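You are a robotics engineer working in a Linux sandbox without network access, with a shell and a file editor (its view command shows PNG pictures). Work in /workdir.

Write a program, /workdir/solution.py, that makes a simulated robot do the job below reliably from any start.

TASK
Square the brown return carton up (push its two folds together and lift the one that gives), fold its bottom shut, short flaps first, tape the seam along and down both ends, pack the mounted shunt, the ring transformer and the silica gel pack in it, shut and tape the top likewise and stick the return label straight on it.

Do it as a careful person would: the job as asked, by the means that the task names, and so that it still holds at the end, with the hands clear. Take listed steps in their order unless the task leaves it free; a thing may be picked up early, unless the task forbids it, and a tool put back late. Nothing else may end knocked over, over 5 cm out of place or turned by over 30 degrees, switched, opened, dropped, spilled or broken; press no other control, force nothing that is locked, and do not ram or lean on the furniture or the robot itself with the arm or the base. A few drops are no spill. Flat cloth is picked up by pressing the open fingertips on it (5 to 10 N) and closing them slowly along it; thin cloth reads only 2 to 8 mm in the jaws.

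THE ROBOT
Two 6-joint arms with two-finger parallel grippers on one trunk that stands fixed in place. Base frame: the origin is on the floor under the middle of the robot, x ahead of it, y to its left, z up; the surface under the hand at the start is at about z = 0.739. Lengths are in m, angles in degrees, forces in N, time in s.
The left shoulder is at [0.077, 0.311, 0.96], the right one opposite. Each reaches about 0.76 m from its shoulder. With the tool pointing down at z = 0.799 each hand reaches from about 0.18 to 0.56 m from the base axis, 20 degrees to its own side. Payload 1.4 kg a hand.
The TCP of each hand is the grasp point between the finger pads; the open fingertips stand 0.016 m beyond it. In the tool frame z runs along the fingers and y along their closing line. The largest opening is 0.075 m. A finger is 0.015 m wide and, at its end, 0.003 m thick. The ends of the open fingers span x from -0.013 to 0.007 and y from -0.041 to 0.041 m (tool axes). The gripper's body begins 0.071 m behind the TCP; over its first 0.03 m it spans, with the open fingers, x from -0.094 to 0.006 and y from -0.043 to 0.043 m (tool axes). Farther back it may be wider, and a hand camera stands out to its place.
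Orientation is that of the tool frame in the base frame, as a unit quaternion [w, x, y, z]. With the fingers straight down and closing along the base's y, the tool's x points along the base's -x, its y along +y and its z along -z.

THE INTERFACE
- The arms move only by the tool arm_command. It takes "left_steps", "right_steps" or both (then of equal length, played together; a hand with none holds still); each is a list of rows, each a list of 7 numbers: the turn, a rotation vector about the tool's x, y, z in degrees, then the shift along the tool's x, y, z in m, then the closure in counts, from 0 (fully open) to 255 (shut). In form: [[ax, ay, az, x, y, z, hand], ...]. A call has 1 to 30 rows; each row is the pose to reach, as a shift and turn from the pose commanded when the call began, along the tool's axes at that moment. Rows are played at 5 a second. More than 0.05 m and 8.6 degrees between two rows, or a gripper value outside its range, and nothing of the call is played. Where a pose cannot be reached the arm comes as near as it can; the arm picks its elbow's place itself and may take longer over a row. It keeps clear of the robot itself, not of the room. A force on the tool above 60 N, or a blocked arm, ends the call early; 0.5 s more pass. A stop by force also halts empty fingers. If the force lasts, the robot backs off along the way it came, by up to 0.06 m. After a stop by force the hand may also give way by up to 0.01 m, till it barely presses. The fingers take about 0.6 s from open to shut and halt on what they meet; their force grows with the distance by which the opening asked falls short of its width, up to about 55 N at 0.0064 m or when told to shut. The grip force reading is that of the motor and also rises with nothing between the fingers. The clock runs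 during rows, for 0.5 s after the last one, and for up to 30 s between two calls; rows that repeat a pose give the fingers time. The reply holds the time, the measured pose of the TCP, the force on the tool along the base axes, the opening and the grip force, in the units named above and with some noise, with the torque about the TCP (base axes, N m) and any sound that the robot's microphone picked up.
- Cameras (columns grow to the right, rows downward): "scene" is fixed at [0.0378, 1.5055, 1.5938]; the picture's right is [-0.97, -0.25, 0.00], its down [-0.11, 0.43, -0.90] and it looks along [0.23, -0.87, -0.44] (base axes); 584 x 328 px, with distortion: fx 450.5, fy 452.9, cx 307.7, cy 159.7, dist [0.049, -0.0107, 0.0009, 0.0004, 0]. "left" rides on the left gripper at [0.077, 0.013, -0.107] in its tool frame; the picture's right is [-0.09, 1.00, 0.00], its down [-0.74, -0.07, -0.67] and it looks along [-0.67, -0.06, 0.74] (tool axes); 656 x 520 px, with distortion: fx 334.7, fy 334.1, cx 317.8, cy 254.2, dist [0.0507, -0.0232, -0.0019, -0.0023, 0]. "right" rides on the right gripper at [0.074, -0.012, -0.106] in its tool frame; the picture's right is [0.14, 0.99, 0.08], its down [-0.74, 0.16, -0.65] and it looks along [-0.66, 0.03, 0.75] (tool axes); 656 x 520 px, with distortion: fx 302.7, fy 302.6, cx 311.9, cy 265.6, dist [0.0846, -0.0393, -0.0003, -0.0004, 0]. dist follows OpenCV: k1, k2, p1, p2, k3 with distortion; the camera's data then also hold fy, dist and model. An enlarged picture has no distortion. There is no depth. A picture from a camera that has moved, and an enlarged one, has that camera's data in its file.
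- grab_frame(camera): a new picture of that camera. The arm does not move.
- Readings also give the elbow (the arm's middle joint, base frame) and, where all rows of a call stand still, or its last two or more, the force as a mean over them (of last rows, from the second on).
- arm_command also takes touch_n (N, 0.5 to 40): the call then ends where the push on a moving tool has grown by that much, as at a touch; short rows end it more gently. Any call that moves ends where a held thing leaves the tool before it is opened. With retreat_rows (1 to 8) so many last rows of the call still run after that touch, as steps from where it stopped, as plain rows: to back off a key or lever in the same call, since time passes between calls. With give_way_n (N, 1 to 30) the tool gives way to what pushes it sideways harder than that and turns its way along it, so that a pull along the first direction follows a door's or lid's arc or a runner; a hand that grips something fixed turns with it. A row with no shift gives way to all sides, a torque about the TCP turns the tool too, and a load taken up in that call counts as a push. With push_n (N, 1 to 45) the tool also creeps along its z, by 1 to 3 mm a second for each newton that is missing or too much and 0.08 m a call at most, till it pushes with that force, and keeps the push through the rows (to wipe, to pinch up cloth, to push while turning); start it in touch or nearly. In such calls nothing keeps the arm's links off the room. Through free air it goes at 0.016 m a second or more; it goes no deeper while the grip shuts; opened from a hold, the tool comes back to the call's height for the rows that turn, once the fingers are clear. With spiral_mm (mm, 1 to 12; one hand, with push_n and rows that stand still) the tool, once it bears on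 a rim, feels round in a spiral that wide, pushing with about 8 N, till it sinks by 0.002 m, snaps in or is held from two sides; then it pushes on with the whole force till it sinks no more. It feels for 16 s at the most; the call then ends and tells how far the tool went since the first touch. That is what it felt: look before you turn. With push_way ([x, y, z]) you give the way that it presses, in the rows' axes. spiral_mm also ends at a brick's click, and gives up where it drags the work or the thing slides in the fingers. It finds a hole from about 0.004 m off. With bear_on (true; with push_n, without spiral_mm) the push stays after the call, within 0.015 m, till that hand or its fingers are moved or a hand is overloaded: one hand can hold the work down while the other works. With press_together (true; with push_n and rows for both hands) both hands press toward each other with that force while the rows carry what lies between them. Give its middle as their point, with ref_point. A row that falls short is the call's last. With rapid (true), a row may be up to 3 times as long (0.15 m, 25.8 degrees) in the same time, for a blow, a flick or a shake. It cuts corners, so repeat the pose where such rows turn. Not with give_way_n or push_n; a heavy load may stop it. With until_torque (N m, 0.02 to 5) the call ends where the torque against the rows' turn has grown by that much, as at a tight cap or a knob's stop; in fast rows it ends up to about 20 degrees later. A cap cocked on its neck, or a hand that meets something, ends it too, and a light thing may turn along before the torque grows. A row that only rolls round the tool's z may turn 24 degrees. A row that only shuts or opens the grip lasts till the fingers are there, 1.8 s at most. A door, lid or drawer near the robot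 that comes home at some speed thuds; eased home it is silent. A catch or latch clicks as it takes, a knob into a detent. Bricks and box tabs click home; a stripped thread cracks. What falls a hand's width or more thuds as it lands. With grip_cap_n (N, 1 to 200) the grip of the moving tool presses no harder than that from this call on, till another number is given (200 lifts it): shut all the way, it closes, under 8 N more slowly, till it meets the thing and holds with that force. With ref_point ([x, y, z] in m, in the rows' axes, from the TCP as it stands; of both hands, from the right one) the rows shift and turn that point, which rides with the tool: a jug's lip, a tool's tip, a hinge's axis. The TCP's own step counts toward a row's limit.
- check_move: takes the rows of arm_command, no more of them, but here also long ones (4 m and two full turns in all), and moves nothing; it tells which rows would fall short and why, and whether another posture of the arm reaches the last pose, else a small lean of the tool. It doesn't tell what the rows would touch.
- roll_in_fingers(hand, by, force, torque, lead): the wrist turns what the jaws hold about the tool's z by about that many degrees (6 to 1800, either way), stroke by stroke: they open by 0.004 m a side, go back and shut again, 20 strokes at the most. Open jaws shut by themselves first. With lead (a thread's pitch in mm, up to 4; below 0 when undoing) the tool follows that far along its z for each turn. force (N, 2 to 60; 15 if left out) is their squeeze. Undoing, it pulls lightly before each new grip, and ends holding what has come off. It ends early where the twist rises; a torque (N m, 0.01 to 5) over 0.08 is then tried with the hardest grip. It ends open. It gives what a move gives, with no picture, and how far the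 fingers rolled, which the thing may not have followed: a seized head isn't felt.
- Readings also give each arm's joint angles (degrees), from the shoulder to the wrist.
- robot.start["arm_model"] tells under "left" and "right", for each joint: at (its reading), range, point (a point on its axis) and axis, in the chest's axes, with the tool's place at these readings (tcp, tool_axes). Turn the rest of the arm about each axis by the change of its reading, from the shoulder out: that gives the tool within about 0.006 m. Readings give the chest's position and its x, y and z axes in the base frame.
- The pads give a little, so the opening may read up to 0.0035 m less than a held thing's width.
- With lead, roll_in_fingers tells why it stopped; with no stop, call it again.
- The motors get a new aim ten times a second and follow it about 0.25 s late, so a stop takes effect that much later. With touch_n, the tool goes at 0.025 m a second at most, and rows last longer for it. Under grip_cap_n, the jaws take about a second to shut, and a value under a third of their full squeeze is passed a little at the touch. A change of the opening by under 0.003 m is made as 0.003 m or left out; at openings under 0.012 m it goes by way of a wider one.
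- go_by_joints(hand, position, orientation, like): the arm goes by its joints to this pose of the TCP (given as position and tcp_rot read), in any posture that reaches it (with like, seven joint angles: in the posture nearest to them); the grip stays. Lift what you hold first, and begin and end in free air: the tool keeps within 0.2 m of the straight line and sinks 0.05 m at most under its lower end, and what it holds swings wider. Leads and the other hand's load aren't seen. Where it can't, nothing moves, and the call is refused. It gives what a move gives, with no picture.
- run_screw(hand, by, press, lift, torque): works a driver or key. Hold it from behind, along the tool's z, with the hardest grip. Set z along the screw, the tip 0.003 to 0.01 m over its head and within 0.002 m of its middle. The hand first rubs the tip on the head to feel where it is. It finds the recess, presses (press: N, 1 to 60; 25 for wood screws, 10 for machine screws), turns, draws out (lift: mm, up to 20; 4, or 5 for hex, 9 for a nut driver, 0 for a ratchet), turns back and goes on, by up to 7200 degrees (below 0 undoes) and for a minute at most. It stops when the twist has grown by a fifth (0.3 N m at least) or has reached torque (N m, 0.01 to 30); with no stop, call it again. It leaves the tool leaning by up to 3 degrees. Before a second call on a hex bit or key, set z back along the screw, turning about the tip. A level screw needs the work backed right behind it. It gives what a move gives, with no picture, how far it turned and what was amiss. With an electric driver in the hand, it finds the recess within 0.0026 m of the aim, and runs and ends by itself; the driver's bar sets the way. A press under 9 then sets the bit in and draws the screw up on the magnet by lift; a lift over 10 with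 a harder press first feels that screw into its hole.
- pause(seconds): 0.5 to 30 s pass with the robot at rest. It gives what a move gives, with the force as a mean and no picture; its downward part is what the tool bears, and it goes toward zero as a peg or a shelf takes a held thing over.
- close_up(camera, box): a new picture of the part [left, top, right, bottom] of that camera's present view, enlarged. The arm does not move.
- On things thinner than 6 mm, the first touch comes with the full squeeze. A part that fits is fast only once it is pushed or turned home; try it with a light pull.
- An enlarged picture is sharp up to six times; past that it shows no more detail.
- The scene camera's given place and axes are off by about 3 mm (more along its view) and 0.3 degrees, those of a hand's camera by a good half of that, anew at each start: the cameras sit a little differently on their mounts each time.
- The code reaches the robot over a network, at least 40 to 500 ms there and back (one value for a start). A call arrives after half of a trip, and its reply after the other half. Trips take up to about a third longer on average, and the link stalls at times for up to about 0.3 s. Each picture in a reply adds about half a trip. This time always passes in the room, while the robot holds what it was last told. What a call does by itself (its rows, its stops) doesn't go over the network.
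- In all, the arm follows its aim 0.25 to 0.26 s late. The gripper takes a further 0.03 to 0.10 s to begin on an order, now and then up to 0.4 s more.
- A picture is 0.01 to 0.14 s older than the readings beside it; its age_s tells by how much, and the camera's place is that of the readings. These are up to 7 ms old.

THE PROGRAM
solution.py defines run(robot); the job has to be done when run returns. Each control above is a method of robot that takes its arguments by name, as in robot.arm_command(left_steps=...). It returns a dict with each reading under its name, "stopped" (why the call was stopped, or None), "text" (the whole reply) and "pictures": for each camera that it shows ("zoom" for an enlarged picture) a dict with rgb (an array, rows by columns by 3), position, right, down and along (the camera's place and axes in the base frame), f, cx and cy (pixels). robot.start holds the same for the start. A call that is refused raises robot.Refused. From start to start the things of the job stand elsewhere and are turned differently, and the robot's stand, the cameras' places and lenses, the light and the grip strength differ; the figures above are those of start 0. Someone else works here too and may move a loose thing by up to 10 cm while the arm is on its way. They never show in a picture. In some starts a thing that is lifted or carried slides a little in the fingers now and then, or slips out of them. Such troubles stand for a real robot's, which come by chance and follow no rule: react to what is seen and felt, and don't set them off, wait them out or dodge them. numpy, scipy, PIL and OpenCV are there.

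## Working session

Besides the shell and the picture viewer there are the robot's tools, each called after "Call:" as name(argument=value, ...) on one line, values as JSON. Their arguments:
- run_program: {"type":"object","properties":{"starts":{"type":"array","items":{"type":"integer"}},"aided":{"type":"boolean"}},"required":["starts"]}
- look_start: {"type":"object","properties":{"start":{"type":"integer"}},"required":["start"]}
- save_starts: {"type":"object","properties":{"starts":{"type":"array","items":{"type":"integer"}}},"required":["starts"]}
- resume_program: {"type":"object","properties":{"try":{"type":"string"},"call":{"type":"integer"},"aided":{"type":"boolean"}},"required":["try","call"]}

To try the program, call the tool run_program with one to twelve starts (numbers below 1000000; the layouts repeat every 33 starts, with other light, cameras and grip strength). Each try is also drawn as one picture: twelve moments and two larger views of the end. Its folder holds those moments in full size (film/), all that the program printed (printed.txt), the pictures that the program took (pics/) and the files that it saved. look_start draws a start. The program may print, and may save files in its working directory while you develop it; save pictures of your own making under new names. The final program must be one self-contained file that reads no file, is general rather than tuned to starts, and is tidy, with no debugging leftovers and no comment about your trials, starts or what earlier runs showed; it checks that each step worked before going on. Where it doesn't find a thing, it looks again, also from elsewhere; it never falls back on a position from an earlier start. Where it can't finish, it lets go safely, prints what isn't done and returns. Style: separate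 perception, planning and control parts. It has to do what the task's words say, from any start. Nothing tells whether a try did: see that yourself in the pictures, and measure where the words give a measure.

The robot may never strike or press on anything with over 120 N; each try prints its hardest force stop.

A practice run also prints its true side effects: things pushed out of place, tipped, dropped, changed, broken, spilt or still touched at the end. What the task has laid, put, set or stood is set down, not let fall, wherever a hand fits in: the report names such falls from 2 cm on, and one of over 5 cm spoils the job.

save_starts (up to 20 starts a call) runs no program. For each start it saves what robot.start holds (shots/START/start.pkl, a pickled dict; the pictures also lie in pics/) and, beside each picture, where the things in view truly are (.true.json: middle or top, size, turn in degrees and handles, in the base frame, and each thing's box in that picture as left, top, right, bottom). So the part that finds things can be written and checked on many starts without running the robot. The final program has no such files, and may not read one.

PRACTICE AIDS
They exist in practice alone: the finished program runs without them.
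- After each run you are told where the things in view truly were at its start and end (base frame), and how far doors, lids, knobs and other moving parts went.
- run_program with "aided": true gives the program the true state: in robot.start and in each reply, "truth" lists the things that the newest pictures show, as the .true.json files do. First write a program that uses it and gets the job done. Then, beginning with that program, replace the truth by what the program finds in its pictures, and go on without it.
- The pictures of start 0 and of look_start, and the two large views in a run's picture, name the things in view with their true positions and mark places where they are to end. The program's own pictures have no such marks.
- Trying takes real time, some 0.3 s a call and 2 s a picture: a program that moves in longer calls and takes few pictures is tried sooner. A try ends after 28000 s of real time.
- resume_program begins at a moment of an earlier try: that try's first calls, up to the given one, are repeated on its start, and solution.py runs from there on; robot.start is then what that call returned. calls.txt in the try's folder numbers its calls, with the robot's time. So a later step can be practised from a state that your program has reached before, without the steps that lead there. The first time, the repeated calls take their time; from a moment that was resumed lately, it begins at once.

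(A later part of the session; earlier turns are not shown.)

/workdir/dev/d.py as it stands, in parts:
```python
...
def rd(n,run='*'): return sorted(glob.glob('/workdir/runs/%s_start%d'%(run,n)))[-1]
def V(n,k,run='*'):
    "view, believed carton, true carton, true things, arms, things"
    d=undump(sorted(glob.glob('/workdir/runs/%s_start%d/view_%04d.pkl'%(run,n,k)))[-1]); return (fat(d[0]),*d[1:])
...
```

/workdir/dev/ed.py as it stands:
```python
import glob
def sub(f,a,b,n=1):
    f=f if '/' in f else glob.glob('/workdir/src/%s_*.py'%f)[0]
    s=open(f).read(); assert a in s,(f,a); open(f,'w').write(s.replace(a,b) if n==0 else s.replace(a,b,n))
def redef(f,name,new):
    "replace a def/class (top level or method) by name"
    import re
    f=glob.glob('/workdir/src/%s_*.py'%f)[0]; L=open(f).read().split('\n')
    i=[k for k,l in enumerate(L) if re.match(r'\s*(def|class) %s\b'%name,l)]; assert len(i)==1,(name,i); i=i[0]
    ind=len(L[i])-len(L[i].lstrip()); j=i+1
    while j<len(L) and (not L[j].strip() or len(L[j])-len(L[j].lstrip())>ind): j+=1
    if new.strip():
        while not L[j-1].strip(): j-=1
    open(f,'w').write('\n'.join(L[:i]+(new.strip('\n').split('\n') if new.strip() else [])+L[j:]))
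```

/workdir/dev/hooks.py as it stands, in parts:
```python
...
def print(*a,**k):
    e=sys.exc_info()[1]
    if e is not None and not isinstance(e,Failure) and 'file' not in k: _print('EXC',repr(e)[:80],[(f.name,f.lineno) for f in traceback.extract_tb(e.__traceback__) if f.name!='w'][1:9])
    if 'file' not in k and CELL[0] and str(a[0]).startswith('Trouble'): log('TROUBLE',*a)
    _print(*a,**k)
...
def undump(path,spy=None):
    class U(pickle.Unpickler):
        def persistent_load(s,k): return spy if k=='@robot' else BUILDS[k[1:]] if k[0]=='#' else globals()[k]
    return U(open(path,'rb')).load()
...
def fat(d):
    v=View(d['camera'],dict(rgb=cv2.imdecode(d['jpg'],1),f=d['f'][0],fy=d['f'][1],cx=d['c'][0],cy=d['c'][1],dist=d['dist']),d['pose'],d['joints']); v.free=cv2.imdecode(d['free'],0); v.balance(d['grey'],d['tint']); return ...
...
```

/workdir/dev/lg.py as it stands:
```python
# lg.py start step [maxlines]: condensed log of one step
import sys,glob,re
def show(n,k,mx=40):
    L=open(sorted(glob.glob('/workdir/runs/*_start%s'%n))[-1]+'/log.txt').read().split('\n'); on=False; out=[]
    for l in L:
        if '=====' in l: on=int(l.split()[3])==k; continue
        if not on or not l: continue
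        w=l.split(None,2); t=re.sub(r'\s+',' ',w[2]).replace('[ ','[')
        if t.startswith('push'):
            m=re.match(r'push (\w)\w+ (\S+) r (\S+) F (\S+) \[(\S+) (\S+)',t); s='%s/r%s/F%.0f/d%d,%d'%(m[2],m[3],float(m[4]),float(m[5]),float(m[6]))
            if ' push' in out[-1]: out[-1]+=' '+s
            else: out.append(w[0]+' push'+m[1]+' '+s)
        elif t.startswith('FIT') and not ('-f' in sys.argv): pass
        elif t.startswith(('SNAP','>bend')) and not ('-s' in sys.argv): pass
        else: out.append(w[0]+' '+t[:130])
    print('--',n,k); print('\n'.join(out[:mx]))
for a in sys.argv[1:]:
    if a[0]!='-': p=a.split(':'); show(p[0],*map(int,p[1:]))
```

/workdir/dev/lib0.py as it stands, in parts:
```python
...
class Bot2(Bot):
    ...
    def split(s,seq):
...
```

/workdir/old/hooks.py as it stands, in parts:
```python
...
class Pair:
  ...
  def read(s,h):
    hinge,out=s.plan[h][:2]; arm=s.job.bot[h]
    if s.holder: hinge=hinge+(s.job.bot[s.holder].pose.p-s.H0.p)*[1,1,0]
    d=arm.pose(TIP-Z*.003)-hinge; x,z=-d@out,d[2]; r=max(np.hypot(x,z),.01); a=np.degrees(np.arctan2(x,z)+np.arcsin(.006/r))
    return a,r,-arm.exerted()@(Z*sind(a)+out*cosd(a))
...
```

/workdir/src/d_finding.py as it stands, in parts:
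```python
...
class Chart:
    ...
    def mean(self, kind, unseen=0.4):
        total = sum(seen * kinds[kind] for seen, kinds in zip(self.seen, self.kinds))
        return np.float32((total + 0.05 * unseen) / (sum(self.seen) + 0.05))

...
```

View /workdir/dev/m.png

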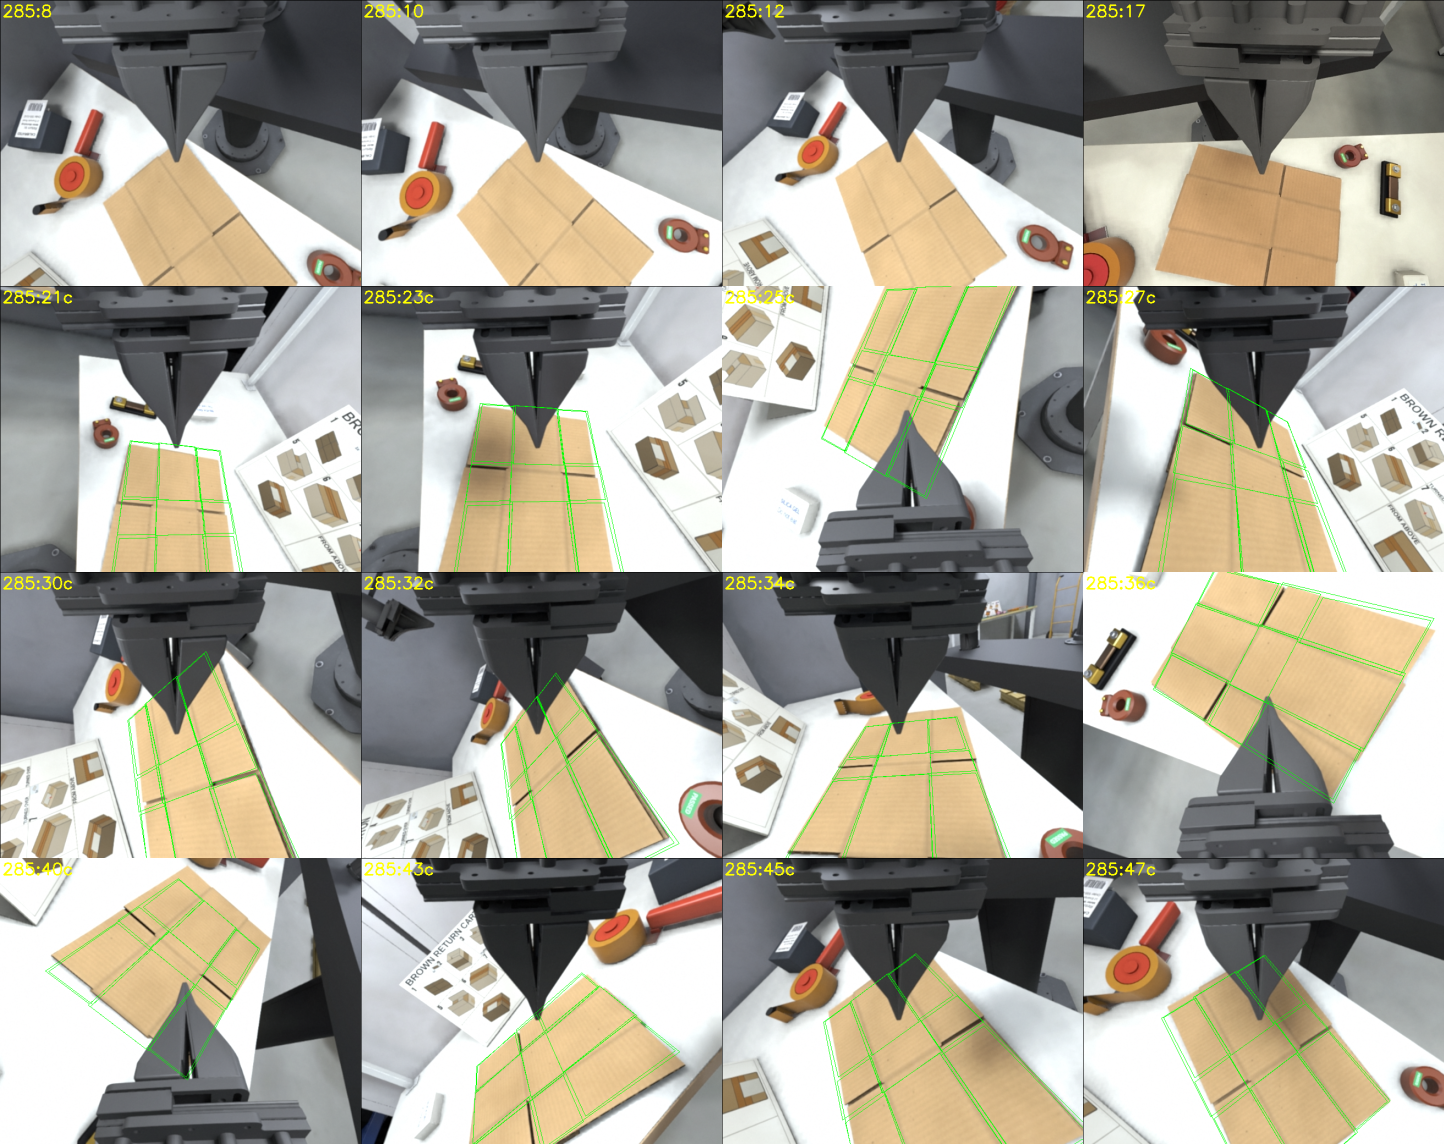

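```bash
cd /workdir && cat > /tmp/t.py <<'E'
exec(open('/workdir/dev/d.py').read())
for k in (8,10,12,17,21,23,25):
    v=V(285,k)[0]
    print(k,v.camera,v.grey,v.tint,(v.glare>0).mean(),v.card.mean())
    v2=fat(undump(rd(285)+'/view_%04d.pkl'%k)[0])
    c=v.colour[(v.free>0)&(v.glare==0)][::7]
    h=c[c[:,0]>np.percentile(c[:,0],35),1:]
    counts,a,b=np.histogram2d(*h.T,bins=15,range=[[-.25,.35],[-.15,.45]])
    if k in(8,21):
        np.set_printoptions(linewidth=200); print(a.round(2),b.round(2)); print(counts.astype(int))
E
python3 /tmp/t.py; grep -n "def fat" -A14 dev/hooks.py; grep -n "balance\|hues" src/*.py
```

```text
8 left [0.148 0.292] [0.138 0.241] 0.13848792213883676 0.0055904295
[-0.25 -0.21 -0.17 -0.13 -0.09 -0.05 -0.01  0.03  0.07  0.11  0.15  0.19  0.23  0.27  0.31  0.35] [-0.15 -0.11 -0.07 -0.03  0.01  0.05  0.09  0.13  0.17  0.21  0.25  0.29  0.33  0.37  0.41  0.45]
[[   0    0    0    0    0    0    0    0    0    1    0    0    1    0    0]
 [   0    0    0    0    0    0    0    0    0    0    0    0    1    0    0]
 [   0    0    0    0    0    0    0    0    0    0    0    0    2    0    0]
 [   0    0    0    0    0    0    0    0    0    0    0    0    2    0    0]
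 [   0    0    7    0    0    0    0    0    0    0    0    0    2    0    0]
 [   0    1  432 7914 1292    0    0    0    0    0    0    0    0    0    0]
 [   0    0    0  115  264   36    0    0    0    0    0    4    1    0    0]
 [   0    0    0    8   27   79   48    3    0    0    0    2    2    0    0]
 [   0    0    0    8   15    2   17   73   29    0    1    0    0    0    0]
 [   0    0    0    2   12    8    2   12   51  178  953   24    0    0    0]
 [   0    0    0    0    5   22    3    6    9   27 5422  803    3    0    0]
 [   0    0    0    0    3   11    7    0    0    2   13   27   24    6    2]
 [   0    0    0    0    4    2   21    0    0    1    0    2   15   32   20]
 [   0    0    0    0    3    0   12    0    0    0    0    1    0    0   13]
 [   0    0    0    0    0    0    7    3    1    1    1    2    0    0    0]]
10 left [0.148 0.292] [0.135 0.269] 0.20034298780487805 0.007369129
12 left [0.148 0.292] [0.145 0.232] 0.19199695121951219 0.007135596
17 right [0.013 0.082] [0.219 0.261] 0.03554467636022514 0.20625687
21 left [0.148 0.292] [0.19 0.29] 0.23553881332082552 0.0018214122
[-0.25 -0.21 -0.17 -0.13 -0.09 -0.05 -0.01  0.03  0.07  0.11  0.15  0.19  0.23  0.27  0.31  0.35] [-0.15 -0.11 -0.07 -0.03  0.01  0.05  0.09  0.13  0.17  0.21  0.25  0.29  0.33  0.37  0.41  0.45]
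[[   0    0    0    0    0    0    0    0    0    0    0    0    0    0    0]
 [   0    0    0    0    0    0    0    0    0    0    0    0    0    0    0]
 [   0    0    0    0    0    0    0    0    0    0    0    0    0    0    0]
 [   0    0    0    0    0    0    0    0    0    0    0    0    0    0    0]
 [   0    1    2    0    0    0    0    0    0    0    0    0    0    0    0]
 [   0    0  797 7004  914    2    0    0    0    0    0    0    0    0    0]
 [   0    0    1  165  338  165   99    1    0    0    0    0    0    0    0]
 [   0    0    0    0    6   34  611  104    3    0    0    0    0    0    0]
 [   0    0    0    0    3    0   10   46   49   25    0    0    0    0    1]
 [   0    0    0    0    0    0    0    0   15  118  733    6    0    0    0]
 [   0    0    0    0    0    0    0    0    0    0 4446  839    0    0    0]
 [   0    0    0    0    0    0    0    1    0    0    0    0    0    0    0]
 [   0    0    0    0    0    0    0    0    0    0    0    0    0    0    0]
 [   0    0    0    0    0    0    0    0    0    0    0    0    0    0    0]
 [   0    0    0    0    0    0    0    0    0    0    0    0    0    0    0]]
23 left [0.148 0.292] [0.19 0.29] 0.2609873358348968 0.00187583
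25 left [0.148 0.292] [0.19 0.29] 0.3365208724202627 0.0022956363
71:def fat(d):
72-    v=View(d['camera'],dict(rgb=cv2.imdecode(d['jpg'],1),f=d['f'][0],fy=d['f'][1],cx=d['c'][0],cy=d['c'][1],dist=d['dist']),d['pose'],d['joints']); v.free=cv2.imdecode(d['free'],0); v.balance(d['grey'],d['tint']); return v
73-def snap(tag,at=None,r=.25,cam='scene'):
74-    cell=CELL[0]; spy=cell.bot.robot
75-    if DRY: return
76-    if cam=='scene':
77-        c=spy.scene; v=View('scene',c,camera_pose(c)); p=cell.carton.middle+.03*Z if at is None else at; H,W=c['rgb'].shape[:2]
78-        u,w=v.project(p); k=min(W/2-1,(H/2-1)/.7,c['f']/v.depth(p)*r); u=np.clip(u,k,W-1-k); w=np.clip(w,k*.7,H-1-k*.7)
79-        o=spy.close_up(camera='scene',box=[int(a) for a in(u-k,w-k*.7,u+k,w+k*.7)])['pictures']['zoom']
80-    else: o=spy.grab_frame(camera=cam)['pictures'][cam]
81-    cv2.imwrite('snap_%04d_%s.jpg'%(spy.n,tag),o['rgb'][...,::-1]); t=true_carton(cell,spy.n); log('SNAP',tag,cs(t) if t else '')
82-def spy_on(owner,name,after=None,before=None):
83-    f=owner[name] if isinstance(owner,dict) else getattr(owner,name)
84-    def w(*a,**k):
85-        n=CELL[0].bot.robot.n+1
src/c_vision.py:67:    def balance(self, grey=None, tint=None):
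src/c_vision.py:70:        hues = colours[colours[:, 0] > np.percentile(colours[:, 0], 35), 1:]
src/c_vision.py:72:            counts, a, b = np.histogram2d(*hues.T, bins=30, range=[[-.25, .2], [-.15, .3]])
src/c_vision.py:76:            brown = hues[np.all((hues - grey > [.1, .15]) & (hues - grey < [.3, .45]), 1)] - grey
src/g_control.py:106:        self.hues, self.sounds = {}, ''
src/g_control.py:258:        view.balance(*self.hues.get(hand, ()))
src/h_workcell.py:114:            self.bot.hues[hand] = views[-1].grey, views[-1].tint
src/h_workcell.py:135:        self.things, self.carton, self.bot.hues, self.fixed = {}, None, {}, UNSEEN
```

```bash
cd /workdir && cat > dev/tgrey.py <<'E'
exec(open('/workdir/dev/d.py').read())
seen={}
for d in sorted(glob.glob('runs/0[5-9]*_start*')):
    fs=sorted(glob.glob(d+'/view_00[0-6]*.pkl'))
    for f in fs[1::3]:
        try: r=undump(f)[0]
        except Exception as e: continue
        if isinstance(r,dict) and r['grey'] is not None: seen[(d.split('start')[1],r['camera'])]=(*r['grey'],*r['tint'])
a=np.array([v for k,v in seen.items() if k[0]!='285'])
print(len(a)); print(np.percentile(a,[0,1,10,50,90,99,100],axis=0).round(3)); print(np.percentile(a[:,:2]+a[:,2:],[0,1,10,50,90,99,100],axis=0).round(3))
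s=a[:,0]+a[:,1]; print(np.percentile(s,[0,1,50,99,100]), np.percentile(a.sum(1),[0,1,50,99,100]))
E
timeout 500 python3 dev/tgrey.py
```

```text
164
[[-0.122 -0.053  0.103  0.17 ]
 [-0.098 -0.053  0.132  0.187]
 [-0.032 -0.003  0.156  0.232]
 [ 0.013  0.067  0.185  0.281]
 [ 0.088  0.127  0.22   0.339]
 [ 0.123  0.172  0.244  0.379]
 [ 0.148  0.187  0.254  0.387]]
[[0.049 0.192]
 [0.084 0.207]
 [0.14  0.272]
 [0.21  0.347]
 [0.281 0.429]
 [0.314 0.479]
 [0.333 0.54 ]]
[-0.175 -0.061  0.095  0.221  0.245] [0.266 0.393 0.556 0.722 0.776]
```

```bash
cd /workdir && python3 - <<'E'
exec(open('dev/ed.py').read())
sub('c',"""            counts, a, b = np.histogram2d(*hues.T, bins=30, range=[[-.25, .2], [-.15, .3]])
""","""            plain = hues[hues.sum(1) < np.percentile(hues.sum(1), 20) + 0.25]
            counts, a, b = np.histogram2d(*plain.T, bins=30, range=[[-.25, .2], [-.15, .3]])
""")
E
cat > dev/tgrey2.py <<'E'
exec(open('/workdir/dev/d.py').read())
n=0
for d in sorted(glob.glob('runs/0[6-9]*_start*')):
    fs=sorted(glob.glob(d+'/view_00[0-7]*.pkl')); last={}
    for f in fs:
        try: r=undump(f)[0]
        except Exception as e: continue
        key=tuple(r['grey'])+tuple(r['tint'])
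        if last.get(r['camera'])==key: continue
        last[r['camera']]=key
        g,t=r['grey'],r['tint']; r['grey']=r['tint']=None; v=fat(r); n+=1
        if np.abs(v.grey-g).max()>.031 or v.card.mean()<.04: print(f[5:],v.camera,g,v.grey,t,v.tint,'%.2f'%v.card.mean())
print(n)
E
timeout 550 python3 dev/tgrey2.py
```

```text
063_start0/view_0010.pkl left [0.277 0.292] [0.088 0.052] [0.19 0.29] [0.179 0.232] 0.25
063_start0/view_0012.pkl left [0.292 0.292] [0.088 0.052] [0.19 0.29] [0.18  0.231] 0.32
063_start0/view_0014.pkl left [0.277 0.292] [0.088 0.052] [0.19 0.29] [0.179 0.231] 0.20
076_start157/view_0028.pkl right [-0.002  0.007] [-0.062  0.067] [0.103 0.308] [0.162 0.246] 0.19
076_start161/view_0029.pkl left [-0.002  0.007] [-0.092  0.082] [0.105 0.316] [0.194 0.239] 0.16
076_start161/view_0048.pkl left [-0.002  0.007] [-0.107  0.052] [0.105 0.32 ] [0.209 0.271] 0.20
078_start170/view_0007.pkl left [0.088 0.082] [0.088 0.022] [0.175 0.275] [0.175 0.335] 0.16
084_start285/view_0008.pkl left [0.148 0.292] [-0.017  0.007] [0.138 0.241] [0.171 0.275] 0.16
084_start285/view_0010.pkl left [0.148 0.292] [-0.032  0.007] [0.135 0.269] [0.186 0.274] 0.17
084_start285/view_0012.pkl left [0.148 0.292] [-0.032 -0.008] [0.145 0.232] [0.186 0.29 ] 0.17
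084_start285/view_0021.pkl left [0.148 0.292] [-0.017 -0.008] [0.19 0.29] [0.172 0.291] 0.15
084_start285/view_0054.pkl left [0.148 0.292] [-0.017  0.007] [0.141 0.351] [0.172 0.277] 0.20
084_start285/view_0056.pkl left [0.148 0.292] [-0.017  0.007] [0.135 0.295] [0.171 0.275] 0.18
084_start285/view_0058.pkl left [0.148 0.292] [-0.032 -0.008] [0.146 0.227] [0.186 0.291] 0.18
084_start285/view_0066.pkl left [0.148 0.292] [-0.032  0.007] [0.19 0.29] [0.184 0.274] 0.16
411
```

```bash
cd /workdir && python3 dev/lg.py 271:4:40 271:6:70; cat runs/084_start271/printed.txt | grep -v "^[0-9]" | head -20
```

```text
-- 271 4
316 >pick tape gun
319 GLANCE tape gun [319] [0.303 -0.297] -80 m 0.86 v 0.92 s 1.00 ERR [-0. -3.] 0.6
322 GRIP right 0.022
324 >hold_shut
324 PLAN hold the flaps down [29. 42. inf] []
335 roll (-0.143, -0.046, 0) [-142. -1. -44.] [-0.2 -0.2 0.2]
336 roll (-0.125, -0.046, 0) [-121. -1. -44.] [4.7 -0.8 -0.5]
337 roll (-0.125, -0.046, 0) [-122. -1. -44.] [4.6 -0.9 -0.6]
338 roll (-0.125, -0.046, 0) [-120. -1. -44.] [5.9 0.1 0.7]
339 roll (-0.125, -0.046, 0) [-118. -0. -44.] [7.2 0. 1.3]
340 roll (-0.125, -0.014, 0) [-115. 3. -14.] [8.7 -0. 2. ]
340 FAIL up_the_wall no tape comes off the roll
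340 TROUBLE Trouble while trying to tape the bottom: no tape comes off the roll.
340 >let_go
345 PARK tape gun [0.304 -0.296] 145
345 >put tape gun
347 >set_down tape gun
355 CARTON [0.459 -0.043 0.872] yaw -30 up 0 op 87 fl [53 94 55 87 0 0 0 0]
355 >pick tape gun
358 GLANCE tape gun [358] [0.292 -0.288] 145 m 0.82 v 0.80 s 1.00 ERR [-6. -3.] 0.6
363 GRIP right 0.022
365 >hold_shut
365 PLAN hold the flaps down [30. 43. inf] []
375 roll (-0.143, -0.046, 0) [-143. -1. -50.] [-0. 0.4 0.3]
376 NOTE heard rip
376 roll (-0.125, -0.046, 0) [-122. 0. -49.] [4.6 -1.1 -1.6]
377 roll (-0.125, -0.046, 0) [-121. 1. -49.] [4.6 -0.4 -2.8]
378 NOTE heard rip
379 NOTE heard rip
379 roll (-0.125, -0.014, 0) [-120. 1. -13.] [6. -1. -0.5]
380 roll (-0.126, -0.014, 0) [-125. 1. -12.] [0.1 -0.8 1.2]
381 roll (-0.132, 0.018, 0) [-128. 1. 18.] [-0.1 -0.2 0.2]
382 NOTE heard rip
382 roll (-0.1, 0.016, 0) [-100. -1. 16.] [-0. -0.1 0.1]
383 roll (-0.1, 0.011, 0) [-100. -2. 14.] [-0.2 -0. -5.3]
384 roll (-0.1, 0.011, 0) [-100. -2. 13.] [-0.5 0.3 -6.8]
385 roll (-0.1, 0.011, 0) [-100. -1. 11.] [0.1 0.7 -9.6]
386 NOTE heard rip
386 roll (-0.04, 0.011, 0) [-56. -2. 13.] [0.9 0.4 -8. ]
386 PAIR plan_steady [22. 37. 8.] [28. 25. inf]
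-- 271 6
465 >pick mounted shunt
468 GLANCE mounted shunt [468] [0.355 0.338] -155 m 0.94 v 1.00 s 1.02 ERR [-1. 5.] -0.2
470 GRIP left 0.0353
471 WEIGHT 2.0 left 3
471 PACK [-15. 47.726 16.391] z [-0.174 0.401 -0.9 ] tilt 24 beside 1000 gaps [68. 21. 21. 21. 14. 9. 4.] m 30
473 NOTE heard thud
473 STOP stopped in row 13 (left hand): the held thing left the tool; the commanded pose is now the measured one
473 TROUBLE Trouble while trying to pack the mounted shunt: a move was stopped: stopped in row 13 (left hand): the held thing left the
473 >let_go
483 CARTON [0.432 0.022 0.798] yaw -128 up 1 op 88 fl [90 90 90 90 0 0 0 0]
486 FIND mounted shunt [486] None
488 FIND mounted shunt [488] None
490 FIND mounted shunt [490] None
492 FIND mounted shunt [492] [0.578 0.145] 68 m 0.67 v 1.00 s 1.02 ERR [4. -1.] -2.8
495 FIND mounted shunt [495] None
495 FIND shunt on its side [495] [0.571 0.148] 70 m 0.98 v 1.00 s 1.03 no truth
495 >pull mounted shunt
495 PLAN reach the mounted shunt [29. 5. 14.] []
504 FIND mounted shunt [504] None
504 FIND shunt on its side [504] None
504 FIND shunt on its back [504] [0.58 0.147] 75 m 0.62 v 0.63 s 0.94 no truth
504 FIND mounted shunt [504] [0.583 0.148] 79 m 0.63 v 0.71 s 0.96 ERR [9. 2.] 7.8
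506 FIND mounted shunt [506] [0.574 0.145] 70 m 0.61 v 1.00 s 1.02 ERR [1. -1.] -1.0
506 pulled False hook False
506 >pull mounted shunt
506 FAIL best_of no arm can reach the mounted shunt
506 FAIL pull no arm can reach the mounted shunt
506 FAIL pull no arm can reach the mounted shunt
506 TROUBLE Trouble while trying to pack the mounted shunt: no arm can reach the mounted shunt.
506 >let_go
511 CARTON [0.433 0.022 0.798] yaw -129 up 1 op 88 fl [90 90 90 90 0 0 0 0]
513 FIND mounted shunt [513] None
513 FIND shunt on its side [513] [0.57 0.146] 70 m 0.99 v 1.00 s 1.03 no truth
513 >pull mounted shunt
513 PLAN reach the mounted shunt [29. 6. 14.] []
522 FIND mounted shunt [522] [0.578 0.144] -111 m 0.66 v 0.84 s 1.02 ERR [4. -2.] -1.7
522 pulled False hook False
522 >pull mounted shunt
522 PLAN reach the mounted shunt [43. -7. 26.] []
539 FIND mounted shunt [539] None
539 FIND shunt on its side [539] [0.562 0.176] 74 m 0.98 v 0.84 s 1.00 no truth
539 FIND shunt on its back [539] [0.572 0.172] 81 m 0.60 v 0.92 s 0.89 no truth
539 pulled True hook True
539 >pull mounted shunt
539 PLAN reach the mounted shunt [3. -4. 11.] []
552 FIND mounted shunt [552] None
552 FIND shunt on its side [552] [0.494 0.239] 74 m 0.98 v 1.00 s 1.00 no truth
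552 pulled True hook True
552 >pick mounted shunt
555 GLANCE mounted shunt [555] [0.492 0.241] 75 m 0.98 v 1.00 s 1.01 ERR [-5. 5.] 0.5
557 GRIP left 0.0256
559 WEIGHT 3.5 left 3
559 PACK [-30. 43.969 16.391] z [-0.259 0.393 -0.882] tilt 24 beside 1000 gaps [70. 26. 19. 18. 17. 11. 5.] m 31
562 TROUBLE Trouble while trying to pack the mounted shunt: the carton has moved.
562 >let_go
565 PARK mounted shunt [0.408 0.28 ] 100
565 >put mounted shunt
567 >set_down mounted shunt
570 NOTE left hand out of reach, approached as far as the arm can row 1 (row 1: the arm can't take that pose from this posture; short 
580 CARTON [0.371 -0.053 0.798] yaw -115 up 1 op 87 fl [90 90 90 90 0 0 0 0]
580 PLAN turn the carton [27. 40. 42.] ['right']
580 >lead_by_flaps
587 GRIP right 0.0029
596 CARTON [0.427 0.028 0.798] yaw -126 up 1 op 87 fl [90 90 90 90 0 0 0 0]
596 >pick mounted shunt
599 GLANCE mounted shunt [599] [0.408 0.273] 97 m 0.98 v 1.00 s 0.99 ERR [1. 1.] 0.3
603 GRIP left 0.0256
604 WEIGHT 2.0 left 3
604 PACK [-15. 47.726 16.391] z [-0.174 0.401 -0.9 ] tilt 24 beside 1000 gaps [68. 21. 20. 20. 13. 9. 4.] m 33
608 >set_down mounted shunt
Trouble while trying to tape the bottom: no tape comes off the roll.
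Trouble while trying to pack the mounted shunt: a move was stopped: stopped in row 13 (left hand): the held thing left the tool; the commanded pose is now the measured one.
Trouble while trying to pack the mounted shunt: no arm can reach the mounted shunt.
Trouble while trying to pack the mounted shunt: the carton has moved.
The mounted shunt was set down in the carton, but is not seen clearly there.
DONE
real 3201 cpu 162
```

```bash
cd /workdir && cat src/i_*.py; sed -n 1,90p src/k_*.py
```

```text
# ======================================================================== control: handling loose things


def load(arm, thing):
    """Note that a hand holds a thing."""
    balls, grip = thing.balls(), thing.grip
    middle = grip.local(balls[:, :3].mean(0))
    arm.carry(np.column_stack([grip.local(balls[:, :3]), balls[:, 3]]), thing.build.weight, middle,
              grip.local(ROLLER) if thing.name == GUN else middle)


def holds(cell, thing):
    """Tell by the fingers' opening whether a thing is in the hand. If not, it is taken to lie below."""
    arm = cell.bot[thing.hand]
    if (0.7 if thing.face == thing.name else 0.45) * thing.width() < arm.opening < thing.width() + 0.012:
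        return True
    if thing.grip is not None:
        pose = arm.pose * thing.grip.inverse()
        thing.pose = Pose([*pose.p[:2], thing.home.p[2]], rot(Z, heading(pose.R[:, 0])))
    thing.grip, thing.lost = None, True
    arm.carry()
    return False


def check_hold(cell, thing):
    if not holds(cell, thing):
        raise Failure('the %s is not in the hand' % thing.name)


def pick(cell, thing, grips, k):
    """Take a thing from the table. Tells whether it still lay where it was expected."""
    bot, hand = cell.bot, thing.hand
    bot.grip(hand, closure(grips.opening))
    cell.travel(hand, thing.pose * grips.taken[k] + 0.07 * Z)
    if not cell.glance(thing):
        before = thing.pose
        cell.see(thing)
        if norm(thing.pose.p - before.p) > 0.012 or thing.pose.angle_to(before) > 8:
            return False
        cell.travel(hand, thing.pose * grips.taken[k] + 0.07 * Z)
    pose = thing.pose * grips.taken[k]
    bot.go(hand, pose + 0.04 * Z, pose, pace=0.01)
    bot.settle(hand)
    bot.grip(hand, SHUT, thing.build.squeeze)
    check_hold(cell, thing)
    thing.grip = grips.held[k]
    load(bot[hand], thing)
    bot.go(hand, pose + 0.07 * Z, pace=0.01)
    check_hold(cell, thing)
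    if thing.name in GOODS:
        bot.weigh(hand)
    return True


def set_down(cell, thing, pose, way_out, gap):
    """Lower what a hand holds till it rests, open by a gap and draw back."""
    bot, hand = cell.bot, thing.hand
    check_hold(cell, thing)
    bot.go(hand, pose + 0.003 * Z, pace=0.008)
    bot[hand].carry()
    bot.go(hand, pose)
    bot.grip(hand, closure(bot[hand].opening + gap))
    thing.pose, thing.grip = pose * thing.grip.inverse(), None
    bot.go(hand, *way_out)


def put(cell, thing, place):
    pose = place * thing.grip
    cell.travel(thing.hand, pose + 0.06 * Z)
    set_down(cell, thing, pose, [pose + 0.07 * Z], 0.025)


def pull(cell, thing, hook, force=4.0):
    """Press on a thing and draw it within reach. Tells whether it came along.

    The hand is braced for as much drag as there turns out to be, so that this doesn't tilt it off its pad."""
    bot, hand, before = cell.bot, thing.hand, thing.pose
    way, opening = plan_pull(cell, thing, force, hook)
    bot.grip(hand, closure(opening))
    cell.travel(hand, way[0])
    bot.settle(hand)
    bot.settle(hand, way[1], 0.003)
    thing.lost, drag = True, 0.35 * force * unit(way[2].p - way[1].p)
    bot.go(hand, Step(way[1], force=-force * Z), Step(way[1], force=drag - force * Z), pace=0.008)
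    for _ in range(4):
        bot.go(hand, Step(way[2], force=drag - force * Z), pace=0.008)
        lag = (way[2].p - bot[hand].pose.p) * [1, 1, 0]
        if norm(lag) < 0.007:
            break
        drag = drag + 110 * lag
        drag /= max(1, norm(drag) / force)
    bot.go(hand, Step(way[2] - lag, force=-force * Z), Step(way[2] - lag, force=0 * Z), way[3], pace=0.008)
    thing.pose = before + 0.8 * (way[2].p - lag - way[1].p) * [1, 1, 0]
    cell.see(thing)
    return norm(thing.pose.p - before.p) > 0.025


def make_ready(cell, thing, grips, wanted, zone=Boxes()):
    """Bring a thing to lie outside a zone and so that one of the wanted grips can take it. Gives that grip."""
    checked = hook = False
    for _ in range(8):
        now = grip_scores(cell, thing, grips)
        if np.isfinite((now + wanted).max()) and not in_zone(thing, zone):
            return (now + wanted).argmax()
        if np.isfinite(now.max()):
            k, place = plan_parking(cell, thing, grips, now, wanted, zone)
            if pick(cell, thing, grips, k):
                put(cell, thing, place)
        elif not checked:
            cell.see(thing)
            checked = True
        elif not pull(cell, thing, hook):
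            hook = not hook
    raise Failure('the %s cannot be brought within reach' % thing.name)


def fetch(cell, thing, grips, wanted):
    """Take a thing with one of the wanted grips, and give that."""
    for _ in range(3):
        k = make_ready(cell, thing, grips, wanted)
        if pick(cell, thing, grips, k):
            return k
    raise Failure('the %s does not stay in its place' % thing.name)


def clear_zone(cell, zone):
    """Move the goods and the gun out of a zone."""
    for thing in sorted(cell.things.values(), key=lambda t: norm(t.pose.p - arm_base(t.hand))):
        if thing.name != LABEL and in_zone(thing, zone):
            grips = Grips(thing)
            make_ready(cell, thing, grips, upright_scores(grips), zone)


def let_go(cell):
    """Stop pressing, draw both hands back as far as they can go, and put down what they hold."""
    bot = cell.bot
    bot.pause(1.0)
    held = [thing for thing in cell.things.values() if thing.grip is not None and holds(cell, thing)]
    busy = [arm for arm in bot.arms.values() if not arm.idle]
    for arm in busy:
        arm.bearing, arm.aim = False, np.clip(arm.q, JOINT_LOW + 4, JOINT_HIGH - 4)
    if busy:
        with contextlib.suppress(Failure):
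            bot.move({arm.hand: [Step(arm.goal, force=0 * Z)] for arm in busy})
    for arm in busy:
        if all(thing.hand != arm.hand for thing in held):
            arm.carry()
            bot.grip(arm.hand, min(arm.grip, closure(arm.opening + 0.025)))
        with contextlib.suppress(Failure):
            bot.go(arm.hand, Step(plan_retreat(cell, arm.hand), force=0 * Z))
        arm.idle = True
    for thing in held:
        put(cell, thing, plan_putting(cell, thing))
        bot[thing.hand].idle = True


def find_lost(cell, thing):
    """Find a thing again. Goods in the carton stay there, as do those that were lost over it and show nowhere else."""
    packing = thing.name in GOODS and cell.carton.upper_end == TOP
    try:
        if not (packing and cell.find_inside(thing)):
            cell.see(thing)
    except Failure:
        if not (packing and cell.within_walls(thing)):
            raise
    if thing.lost:
        cell.note_packed(thing)


def look_anew(cell):
    """Find the carton and what has been lost."""
    if cell.things:
        cell.see_carton()
    for thing in [thing for thing in cell.things.values() if thing.lost]:
        find_lost(cell, thing)


# ======================================================================== the job


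def pack(cell, name):
    if name in cell.packed:
        return
    bot, thing, hand = cell.bot, cell.things[name], BUILDS[name].hand
    set_up(cell, TOP, PACKING)
    grips = Grips(thing)
    scores, poses = plan_packing(cell, thing, grips)
    pose = poses[fetch(cell, thing, grips, np.where(scores > scores.max() - 1.2, 2 * scores, -np.inf))]
    way = plan_descent(cell, hand, pose, thing.width() + 0.01)
    cell.travel(hand, way[0])
    cell.check_carton(hand)
    check_hold(cell, thing)
    bot.go(hand, *way[1:-1], pace=0.01)
    set_down(cell, thing, pose, way[-2::-1], 0.01)
    thing.lost = True
    cell.see_carton()
    if not cell.find_inside(thing):
        print('The %s was set down in the carton, but is not seen clearly there.' % name)
    cell.note_packed(thing)


def lay_label(cell):
    bot, label, hand = cell.bot, cell.things[LABEL], BUILDS[LABEL].hand
    bot[hand].carry()
    cell.see(label)
    plan = LabelPlan(cell, label)
    before, at, above = plan.peeling()
    bot.grip(hand, closure(plan.OPENING))
    cell.travel(hand, before)
    bot.settle(hand)
    bot.settle(hand, at)
    bot.go(hand, *(Step(plan.closing(w - 0.01), grip=closure(w)) for w in (0.038, 0.026, 0.014)), pace=0.002)
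    if bot.grip(hand, SHUT) > 0.003:
        bot.grip(hand, closure(plan.OPENING))
        bot.go(hand, before, pace=0.006)
        raise Failure('the fingers took more than the label')
    bot.go(hand, above, pace=0.006)
    cell.rest(OTHER[hand])
    way = plan.laying()
    bot[hand].carry(plan.balls())
    cell.travel(hand, way[0])
    bot[hand].carry()
    bot.settle(hand)
    bot.go(hand, *way[1:], pace=0.006)
    parting = [Step(plan.parting(*stage), grip=closure(stage[3])) for stage in plan.PARTING]
    bot.go(hand, *parting[:-1], pace=0.006, hold=3)
    bot.go(hand, parting[-1], pace=0.006)
    cell.see_carton()


def find_label(cell):
    """Where the label lies on the carton, or None."""
    top = seam_of(cell.carton).p
    for hand in HANDS * 2:
        sighting = find_thing(STUCK_LABEL, [cell.watch(hand, top, 0.32)], top[2], top, 0.1)
        if sighting and sighting.visible > 0.85:
            return sighting.pose
    return None


def press_label(cell, place, force=4.0):
    for arm in cell.bot.arms.values():
        arm.carry(point=TIP)
    hand, dabs = plan_dabs(cell, place, force)
    cell.rest(OTHER[hand])
    approach(cell, hand, dabs[0], 0)
    for dab in dabs[1:-1]:
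        above = dab + 0.012 * Z
        cell.bot.go(hand, above, dab, Step(dab, force=-force * Z), Step(dab, force=0 * Z), above, pace=0.008)
    cell.bot.go(hand, dabs[-1])
    cell.see_carton()


def stick_label(cell):
    place = find_label(cell)
    if place is None:
        lay_label(cell)
        place = find_label(cell)
    if place is None:
        raise Failure('the label is not on the carton')
    press_label(cell, place)


def clear_gun_place(cell):
    """Slide the carton off the place where the gun was found. Tells whether that is free."""
    def gap():
        gun = cell.things[GUN]
```

```bash
cd /workdir && python3 dev/lg.py 271:6:90 | tail -18; ls runs/084_start271/view_0[56]* | sed 's/.*view_//;s/.pkl//' | tr '\n' ' '; python3 dev/lg.py 265:8:30 273:8:50 269:13:30
```

```text
565 >put mounted shunt
567 >set_down mounted shunt
570 NOTE left hand out of reach, approached as far as the arm can row 1 (row 1: the arm can't take that pose from this posture; short 
580 CARTON [0.371 -0.053 0.798] yaw -115 up 1 op 87 fl [90 90 90 90 0 0 0 0]
580 PLAN turn the carton [27. 40. 42.] ['right']
580 >lead_by_flaps
587 GRIP right 0.0029
596 CARTON [0.427 0.028 0.798] yaw -126 up 1 op 87 fl [90 90 90 90 0 0 0 0]
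596 >pick mounted shunt
599 GLANCE mounted shunt [599] [0.408 0.273] 97 m 0.98 v 1.00 s 0.99 ERR [1. 1.] 0.3
603 GRIP left 0.0256
604 WEIGHT 2.0 left 3
604 PACK [-15. 47.726 16.391] z [-0.174 0.401 -0.9 ] tilt 24 beside 1000 gaps [68. 21. 20. 20. 13. 9. 4.] m 33
608 >set_down mounted shunt
616 CARTON [0.427 0.028 0.798] yaw -126 up 1 op 88 fl [90 90 90 90 0 0 0 0]
618 FIND mounted shunt [618] None
620 FIND mounted shunt [620] None
622 FIND mounted shunt [622] None
0504 0506 0509 0511 0513 0522 0539 0552 0555 0562 0574 0576 0578 0580 0585 0594 0596 0599 0607 0614 0616 0618 0620 0622 0627 0634 0641 0643 0645 0649 0657 0664 0666 0668 0672 0677 0688 0690 0693 0698 -- 265 8
461 PARK silica gel pack [0.571 0.343] -100
461 >pick silica gel pack
464 GLANCE silica gel pack [464] [0.634 0.366] -105 m 0.99 v 1.00 s 0.97 ERR [-1. 7.] -0.8
470 GRIP left 0.054
471 STOP stopped in row 4 (left hand): the held thing left the tool; the commanded pose is now the measured one
471 FAIL go a move was stopped: stopped in row 4 (left hand): the held thing left the tool; the commanded pose is now the measured one
471 FAIL pick a move was stopped: stopped in row 4 (left hand): the held thing left the tool; the commanded pose is now the measured o
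471 TROUBLE Trouble while trying to pack the silica gel pack: a move was stopped: stopped in row 4 (left hand): the held thing left th
471 >let_go
474 PARK silica gel pack [0.625 0.359] -145
474 >put silica gel pack
476 >set_down silica gel pack
485 CARTON [0.426 0.027 0.804] yaw -129 up 1 op 88 fl [90 90 90 90 0 0 0 0]
485 PARK silica gel pack [0.571 0.343] -100
485 >pick silica gel pack
487 GLANCE silica gel pack [487] [0.628 0.357] -140 m 0.96 v 1.00 s 0.97 ERR [-1. 3.] -0.6
493 GRIP left 0.0493
495 WEIGHT 1.6 left -1
495 >put silica gel pack
496 >set_down silica gel pack
500 >pick silica gel pack
503 GLANCE silica gel pack [503] [0.57 0.344] -101 m 0.99 v 1.00 s 0.97 ERR [-2. 2.] -1.0
507 GRIP left 0.0493
508 WEIGHT 0.5 left 4
508 PACK [-30. -7.268 11.623] z [-0.174 0.103 -0.979] tilt 6 beside 10 gaps [65. 29. 20. 17. 17. 9. 1.] m 23
512 >set_down silica gel pack
520 CARTON [0.425 0.027 0.804] yaw -129 up 1 op 88 fl [90 90 90 90 0 0 0 0]
523 FIND silica gel pack [523] [0.439 0.056] -127 m 0.94 v 1.00 s 0.96 ERR [-1. -1.] -2.3
-- 273 8
526 PARK silica gel pack [0.557 0.339] 83
526 >pick silica gel pack
529 GLANCE silica gel pack [529] [0.713 0.325] 49 m 0.96 v 1.00 s 1.08 ERR [5. 6.] 0.2
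535 GRIP left 0.0626
536 STOP stopped in row 7 (left hand): the held thing left the tool; the commanded pose is now the measured one
536 FAIL go a move was stopped: stopped in row 7 (left hand): the held thing left the tool; the commanded pose is now the measured one
536 FAIL pick a move was stopped: stopped in row 7 (left hand): the held thing left the tool; the commanded pose is now the measured o
536 TROUBLE Trouble while trying to pack the silica gel pack: a move was stopped: stopped in row 7 (left hand): the held thing left th
536 >let_go
546 CARTON [0.425 0.029 0.802] yaw 54 up 1 op 88 fl [90 90 90 90 0 0 0 0]
549 FIND silica gel pack [549] None
551 FIND silica gel pack [551] None
553 FIND silica gel pack [553] None
555 FIND silica gel pack [555] [0.704 0.318] -137 m 1.00 v 1.00 s 1.03 ERR [2. 2.] -0.2
555 PARK silica gel pack [0.557 0.339] -97
555 >pick silica gel pack
558 GLANCE silica gel pack [558] [0.708 0.32 ] -138 m 1.00 v 1.00 s 1.08 ERR [6. 4.] -0.9
564 GRIP left 0.0639
565 STOP stopped in row 4 (left hand): the held thing left the tool; the commanded pose is now the measured one
565 FAIL go a move was stopped: stopped in row 4 (left hand): the held thing left the tool; the commanded pose is now the measured one
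565 FAIL pick a move was stopped: stopped in row 4 (left hand): the held thing left the tool; the commanded pose is now the measured o
565 TROUBLE Trouble while trying to pack the silica gel pack: a move was stopped: stopped in row 4 (left hand): the held thing left th
565 >let_go
568 PARK silica gel pack [0.678 0.299] -172
568 >put silica gel pack
570 >set_down silica gel pack
579 CARTON [0.425 0.029 0.802] yaw 54 up 1 op 88 fl [90 90 90 90 0 0 0 0]
579 PARK silica gel pack [0.554 0.314] -97
579 >pick silica gel pack
581 GLANCE silica gel pack [581] [0.678 0.296] -162 m 0.99 v 1.00 s 1.07 ERR [3. 2.] -1.0
584 GRIP left 0.0542
586 WEIGHT 2.6 left -3
586 >put silica gel pack
587 >set_down silica gel pack
591 >pick silica gel pack
594 GLANCE silica gel pack [594] [0.553 0.312] -97 m 0.96 v 1.00 s 1.05 ERR [1. 2.] -1.0
600 GRIP left 0.0536
602 WEIGHT 2.2 left 3
602 PACK [-25. -3.272 11.877] z [-0.087 0.104 -0.991] tilt 6 beside 8 gaps [65. 27. 19. 15. 14. 7. 2.] m 22
605 >set_down silica gel pack
613 CARTON [0.427 0.027 0.802] yaw 54 up 1 op 87 fl [90 90 90 90 0 0 0 0]
615 FIND silica gel pack [615] [0.437 0.045] 55 m 0.97 v 1.00 s 1.01 ERR [0. -3.] -1.3
-- 269 13
850 >pick tape gun
854 GLANCE tape gun [854] [0.485 -0.393] -117 m 0.92 v 0.85 s 1.00 ERR [-4. -11.] 3.3
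859 GRIP right 0.0217
860 >put tape gun
861 STOP stopped in row 17 (right hand): the arm was blocked; the commanded pose is now the measured one
861 FAIL put a move was stopped: stopped in row 17 (right hand): the arm was blocked; the commanded pose is now the measured one
861 TROUBLE Trouble while trying to put the tape gun back: a move was stopped: stopped in row 17 (right hand): the arm was blocked; th
861 >let_go
864 PARK tape gun [0.479 -0.331] 21
864 >put tape gun
867 >set_down tape gun
876 CARTON [0.482 -0.041 0.8 ] yaw -29 up 1 op 88 fl [90 90 90 90 90 90 90 90]
876 >pick tape gun
879 GLANCE tape gun [879] [0.49 -0.337] 20 m 0.95 v 0.86 s 1.00 ERR [-0. -0.] 0.3
881 GRIP right 0.0217
882 >put tape gun
883 >set_down tape gun
```

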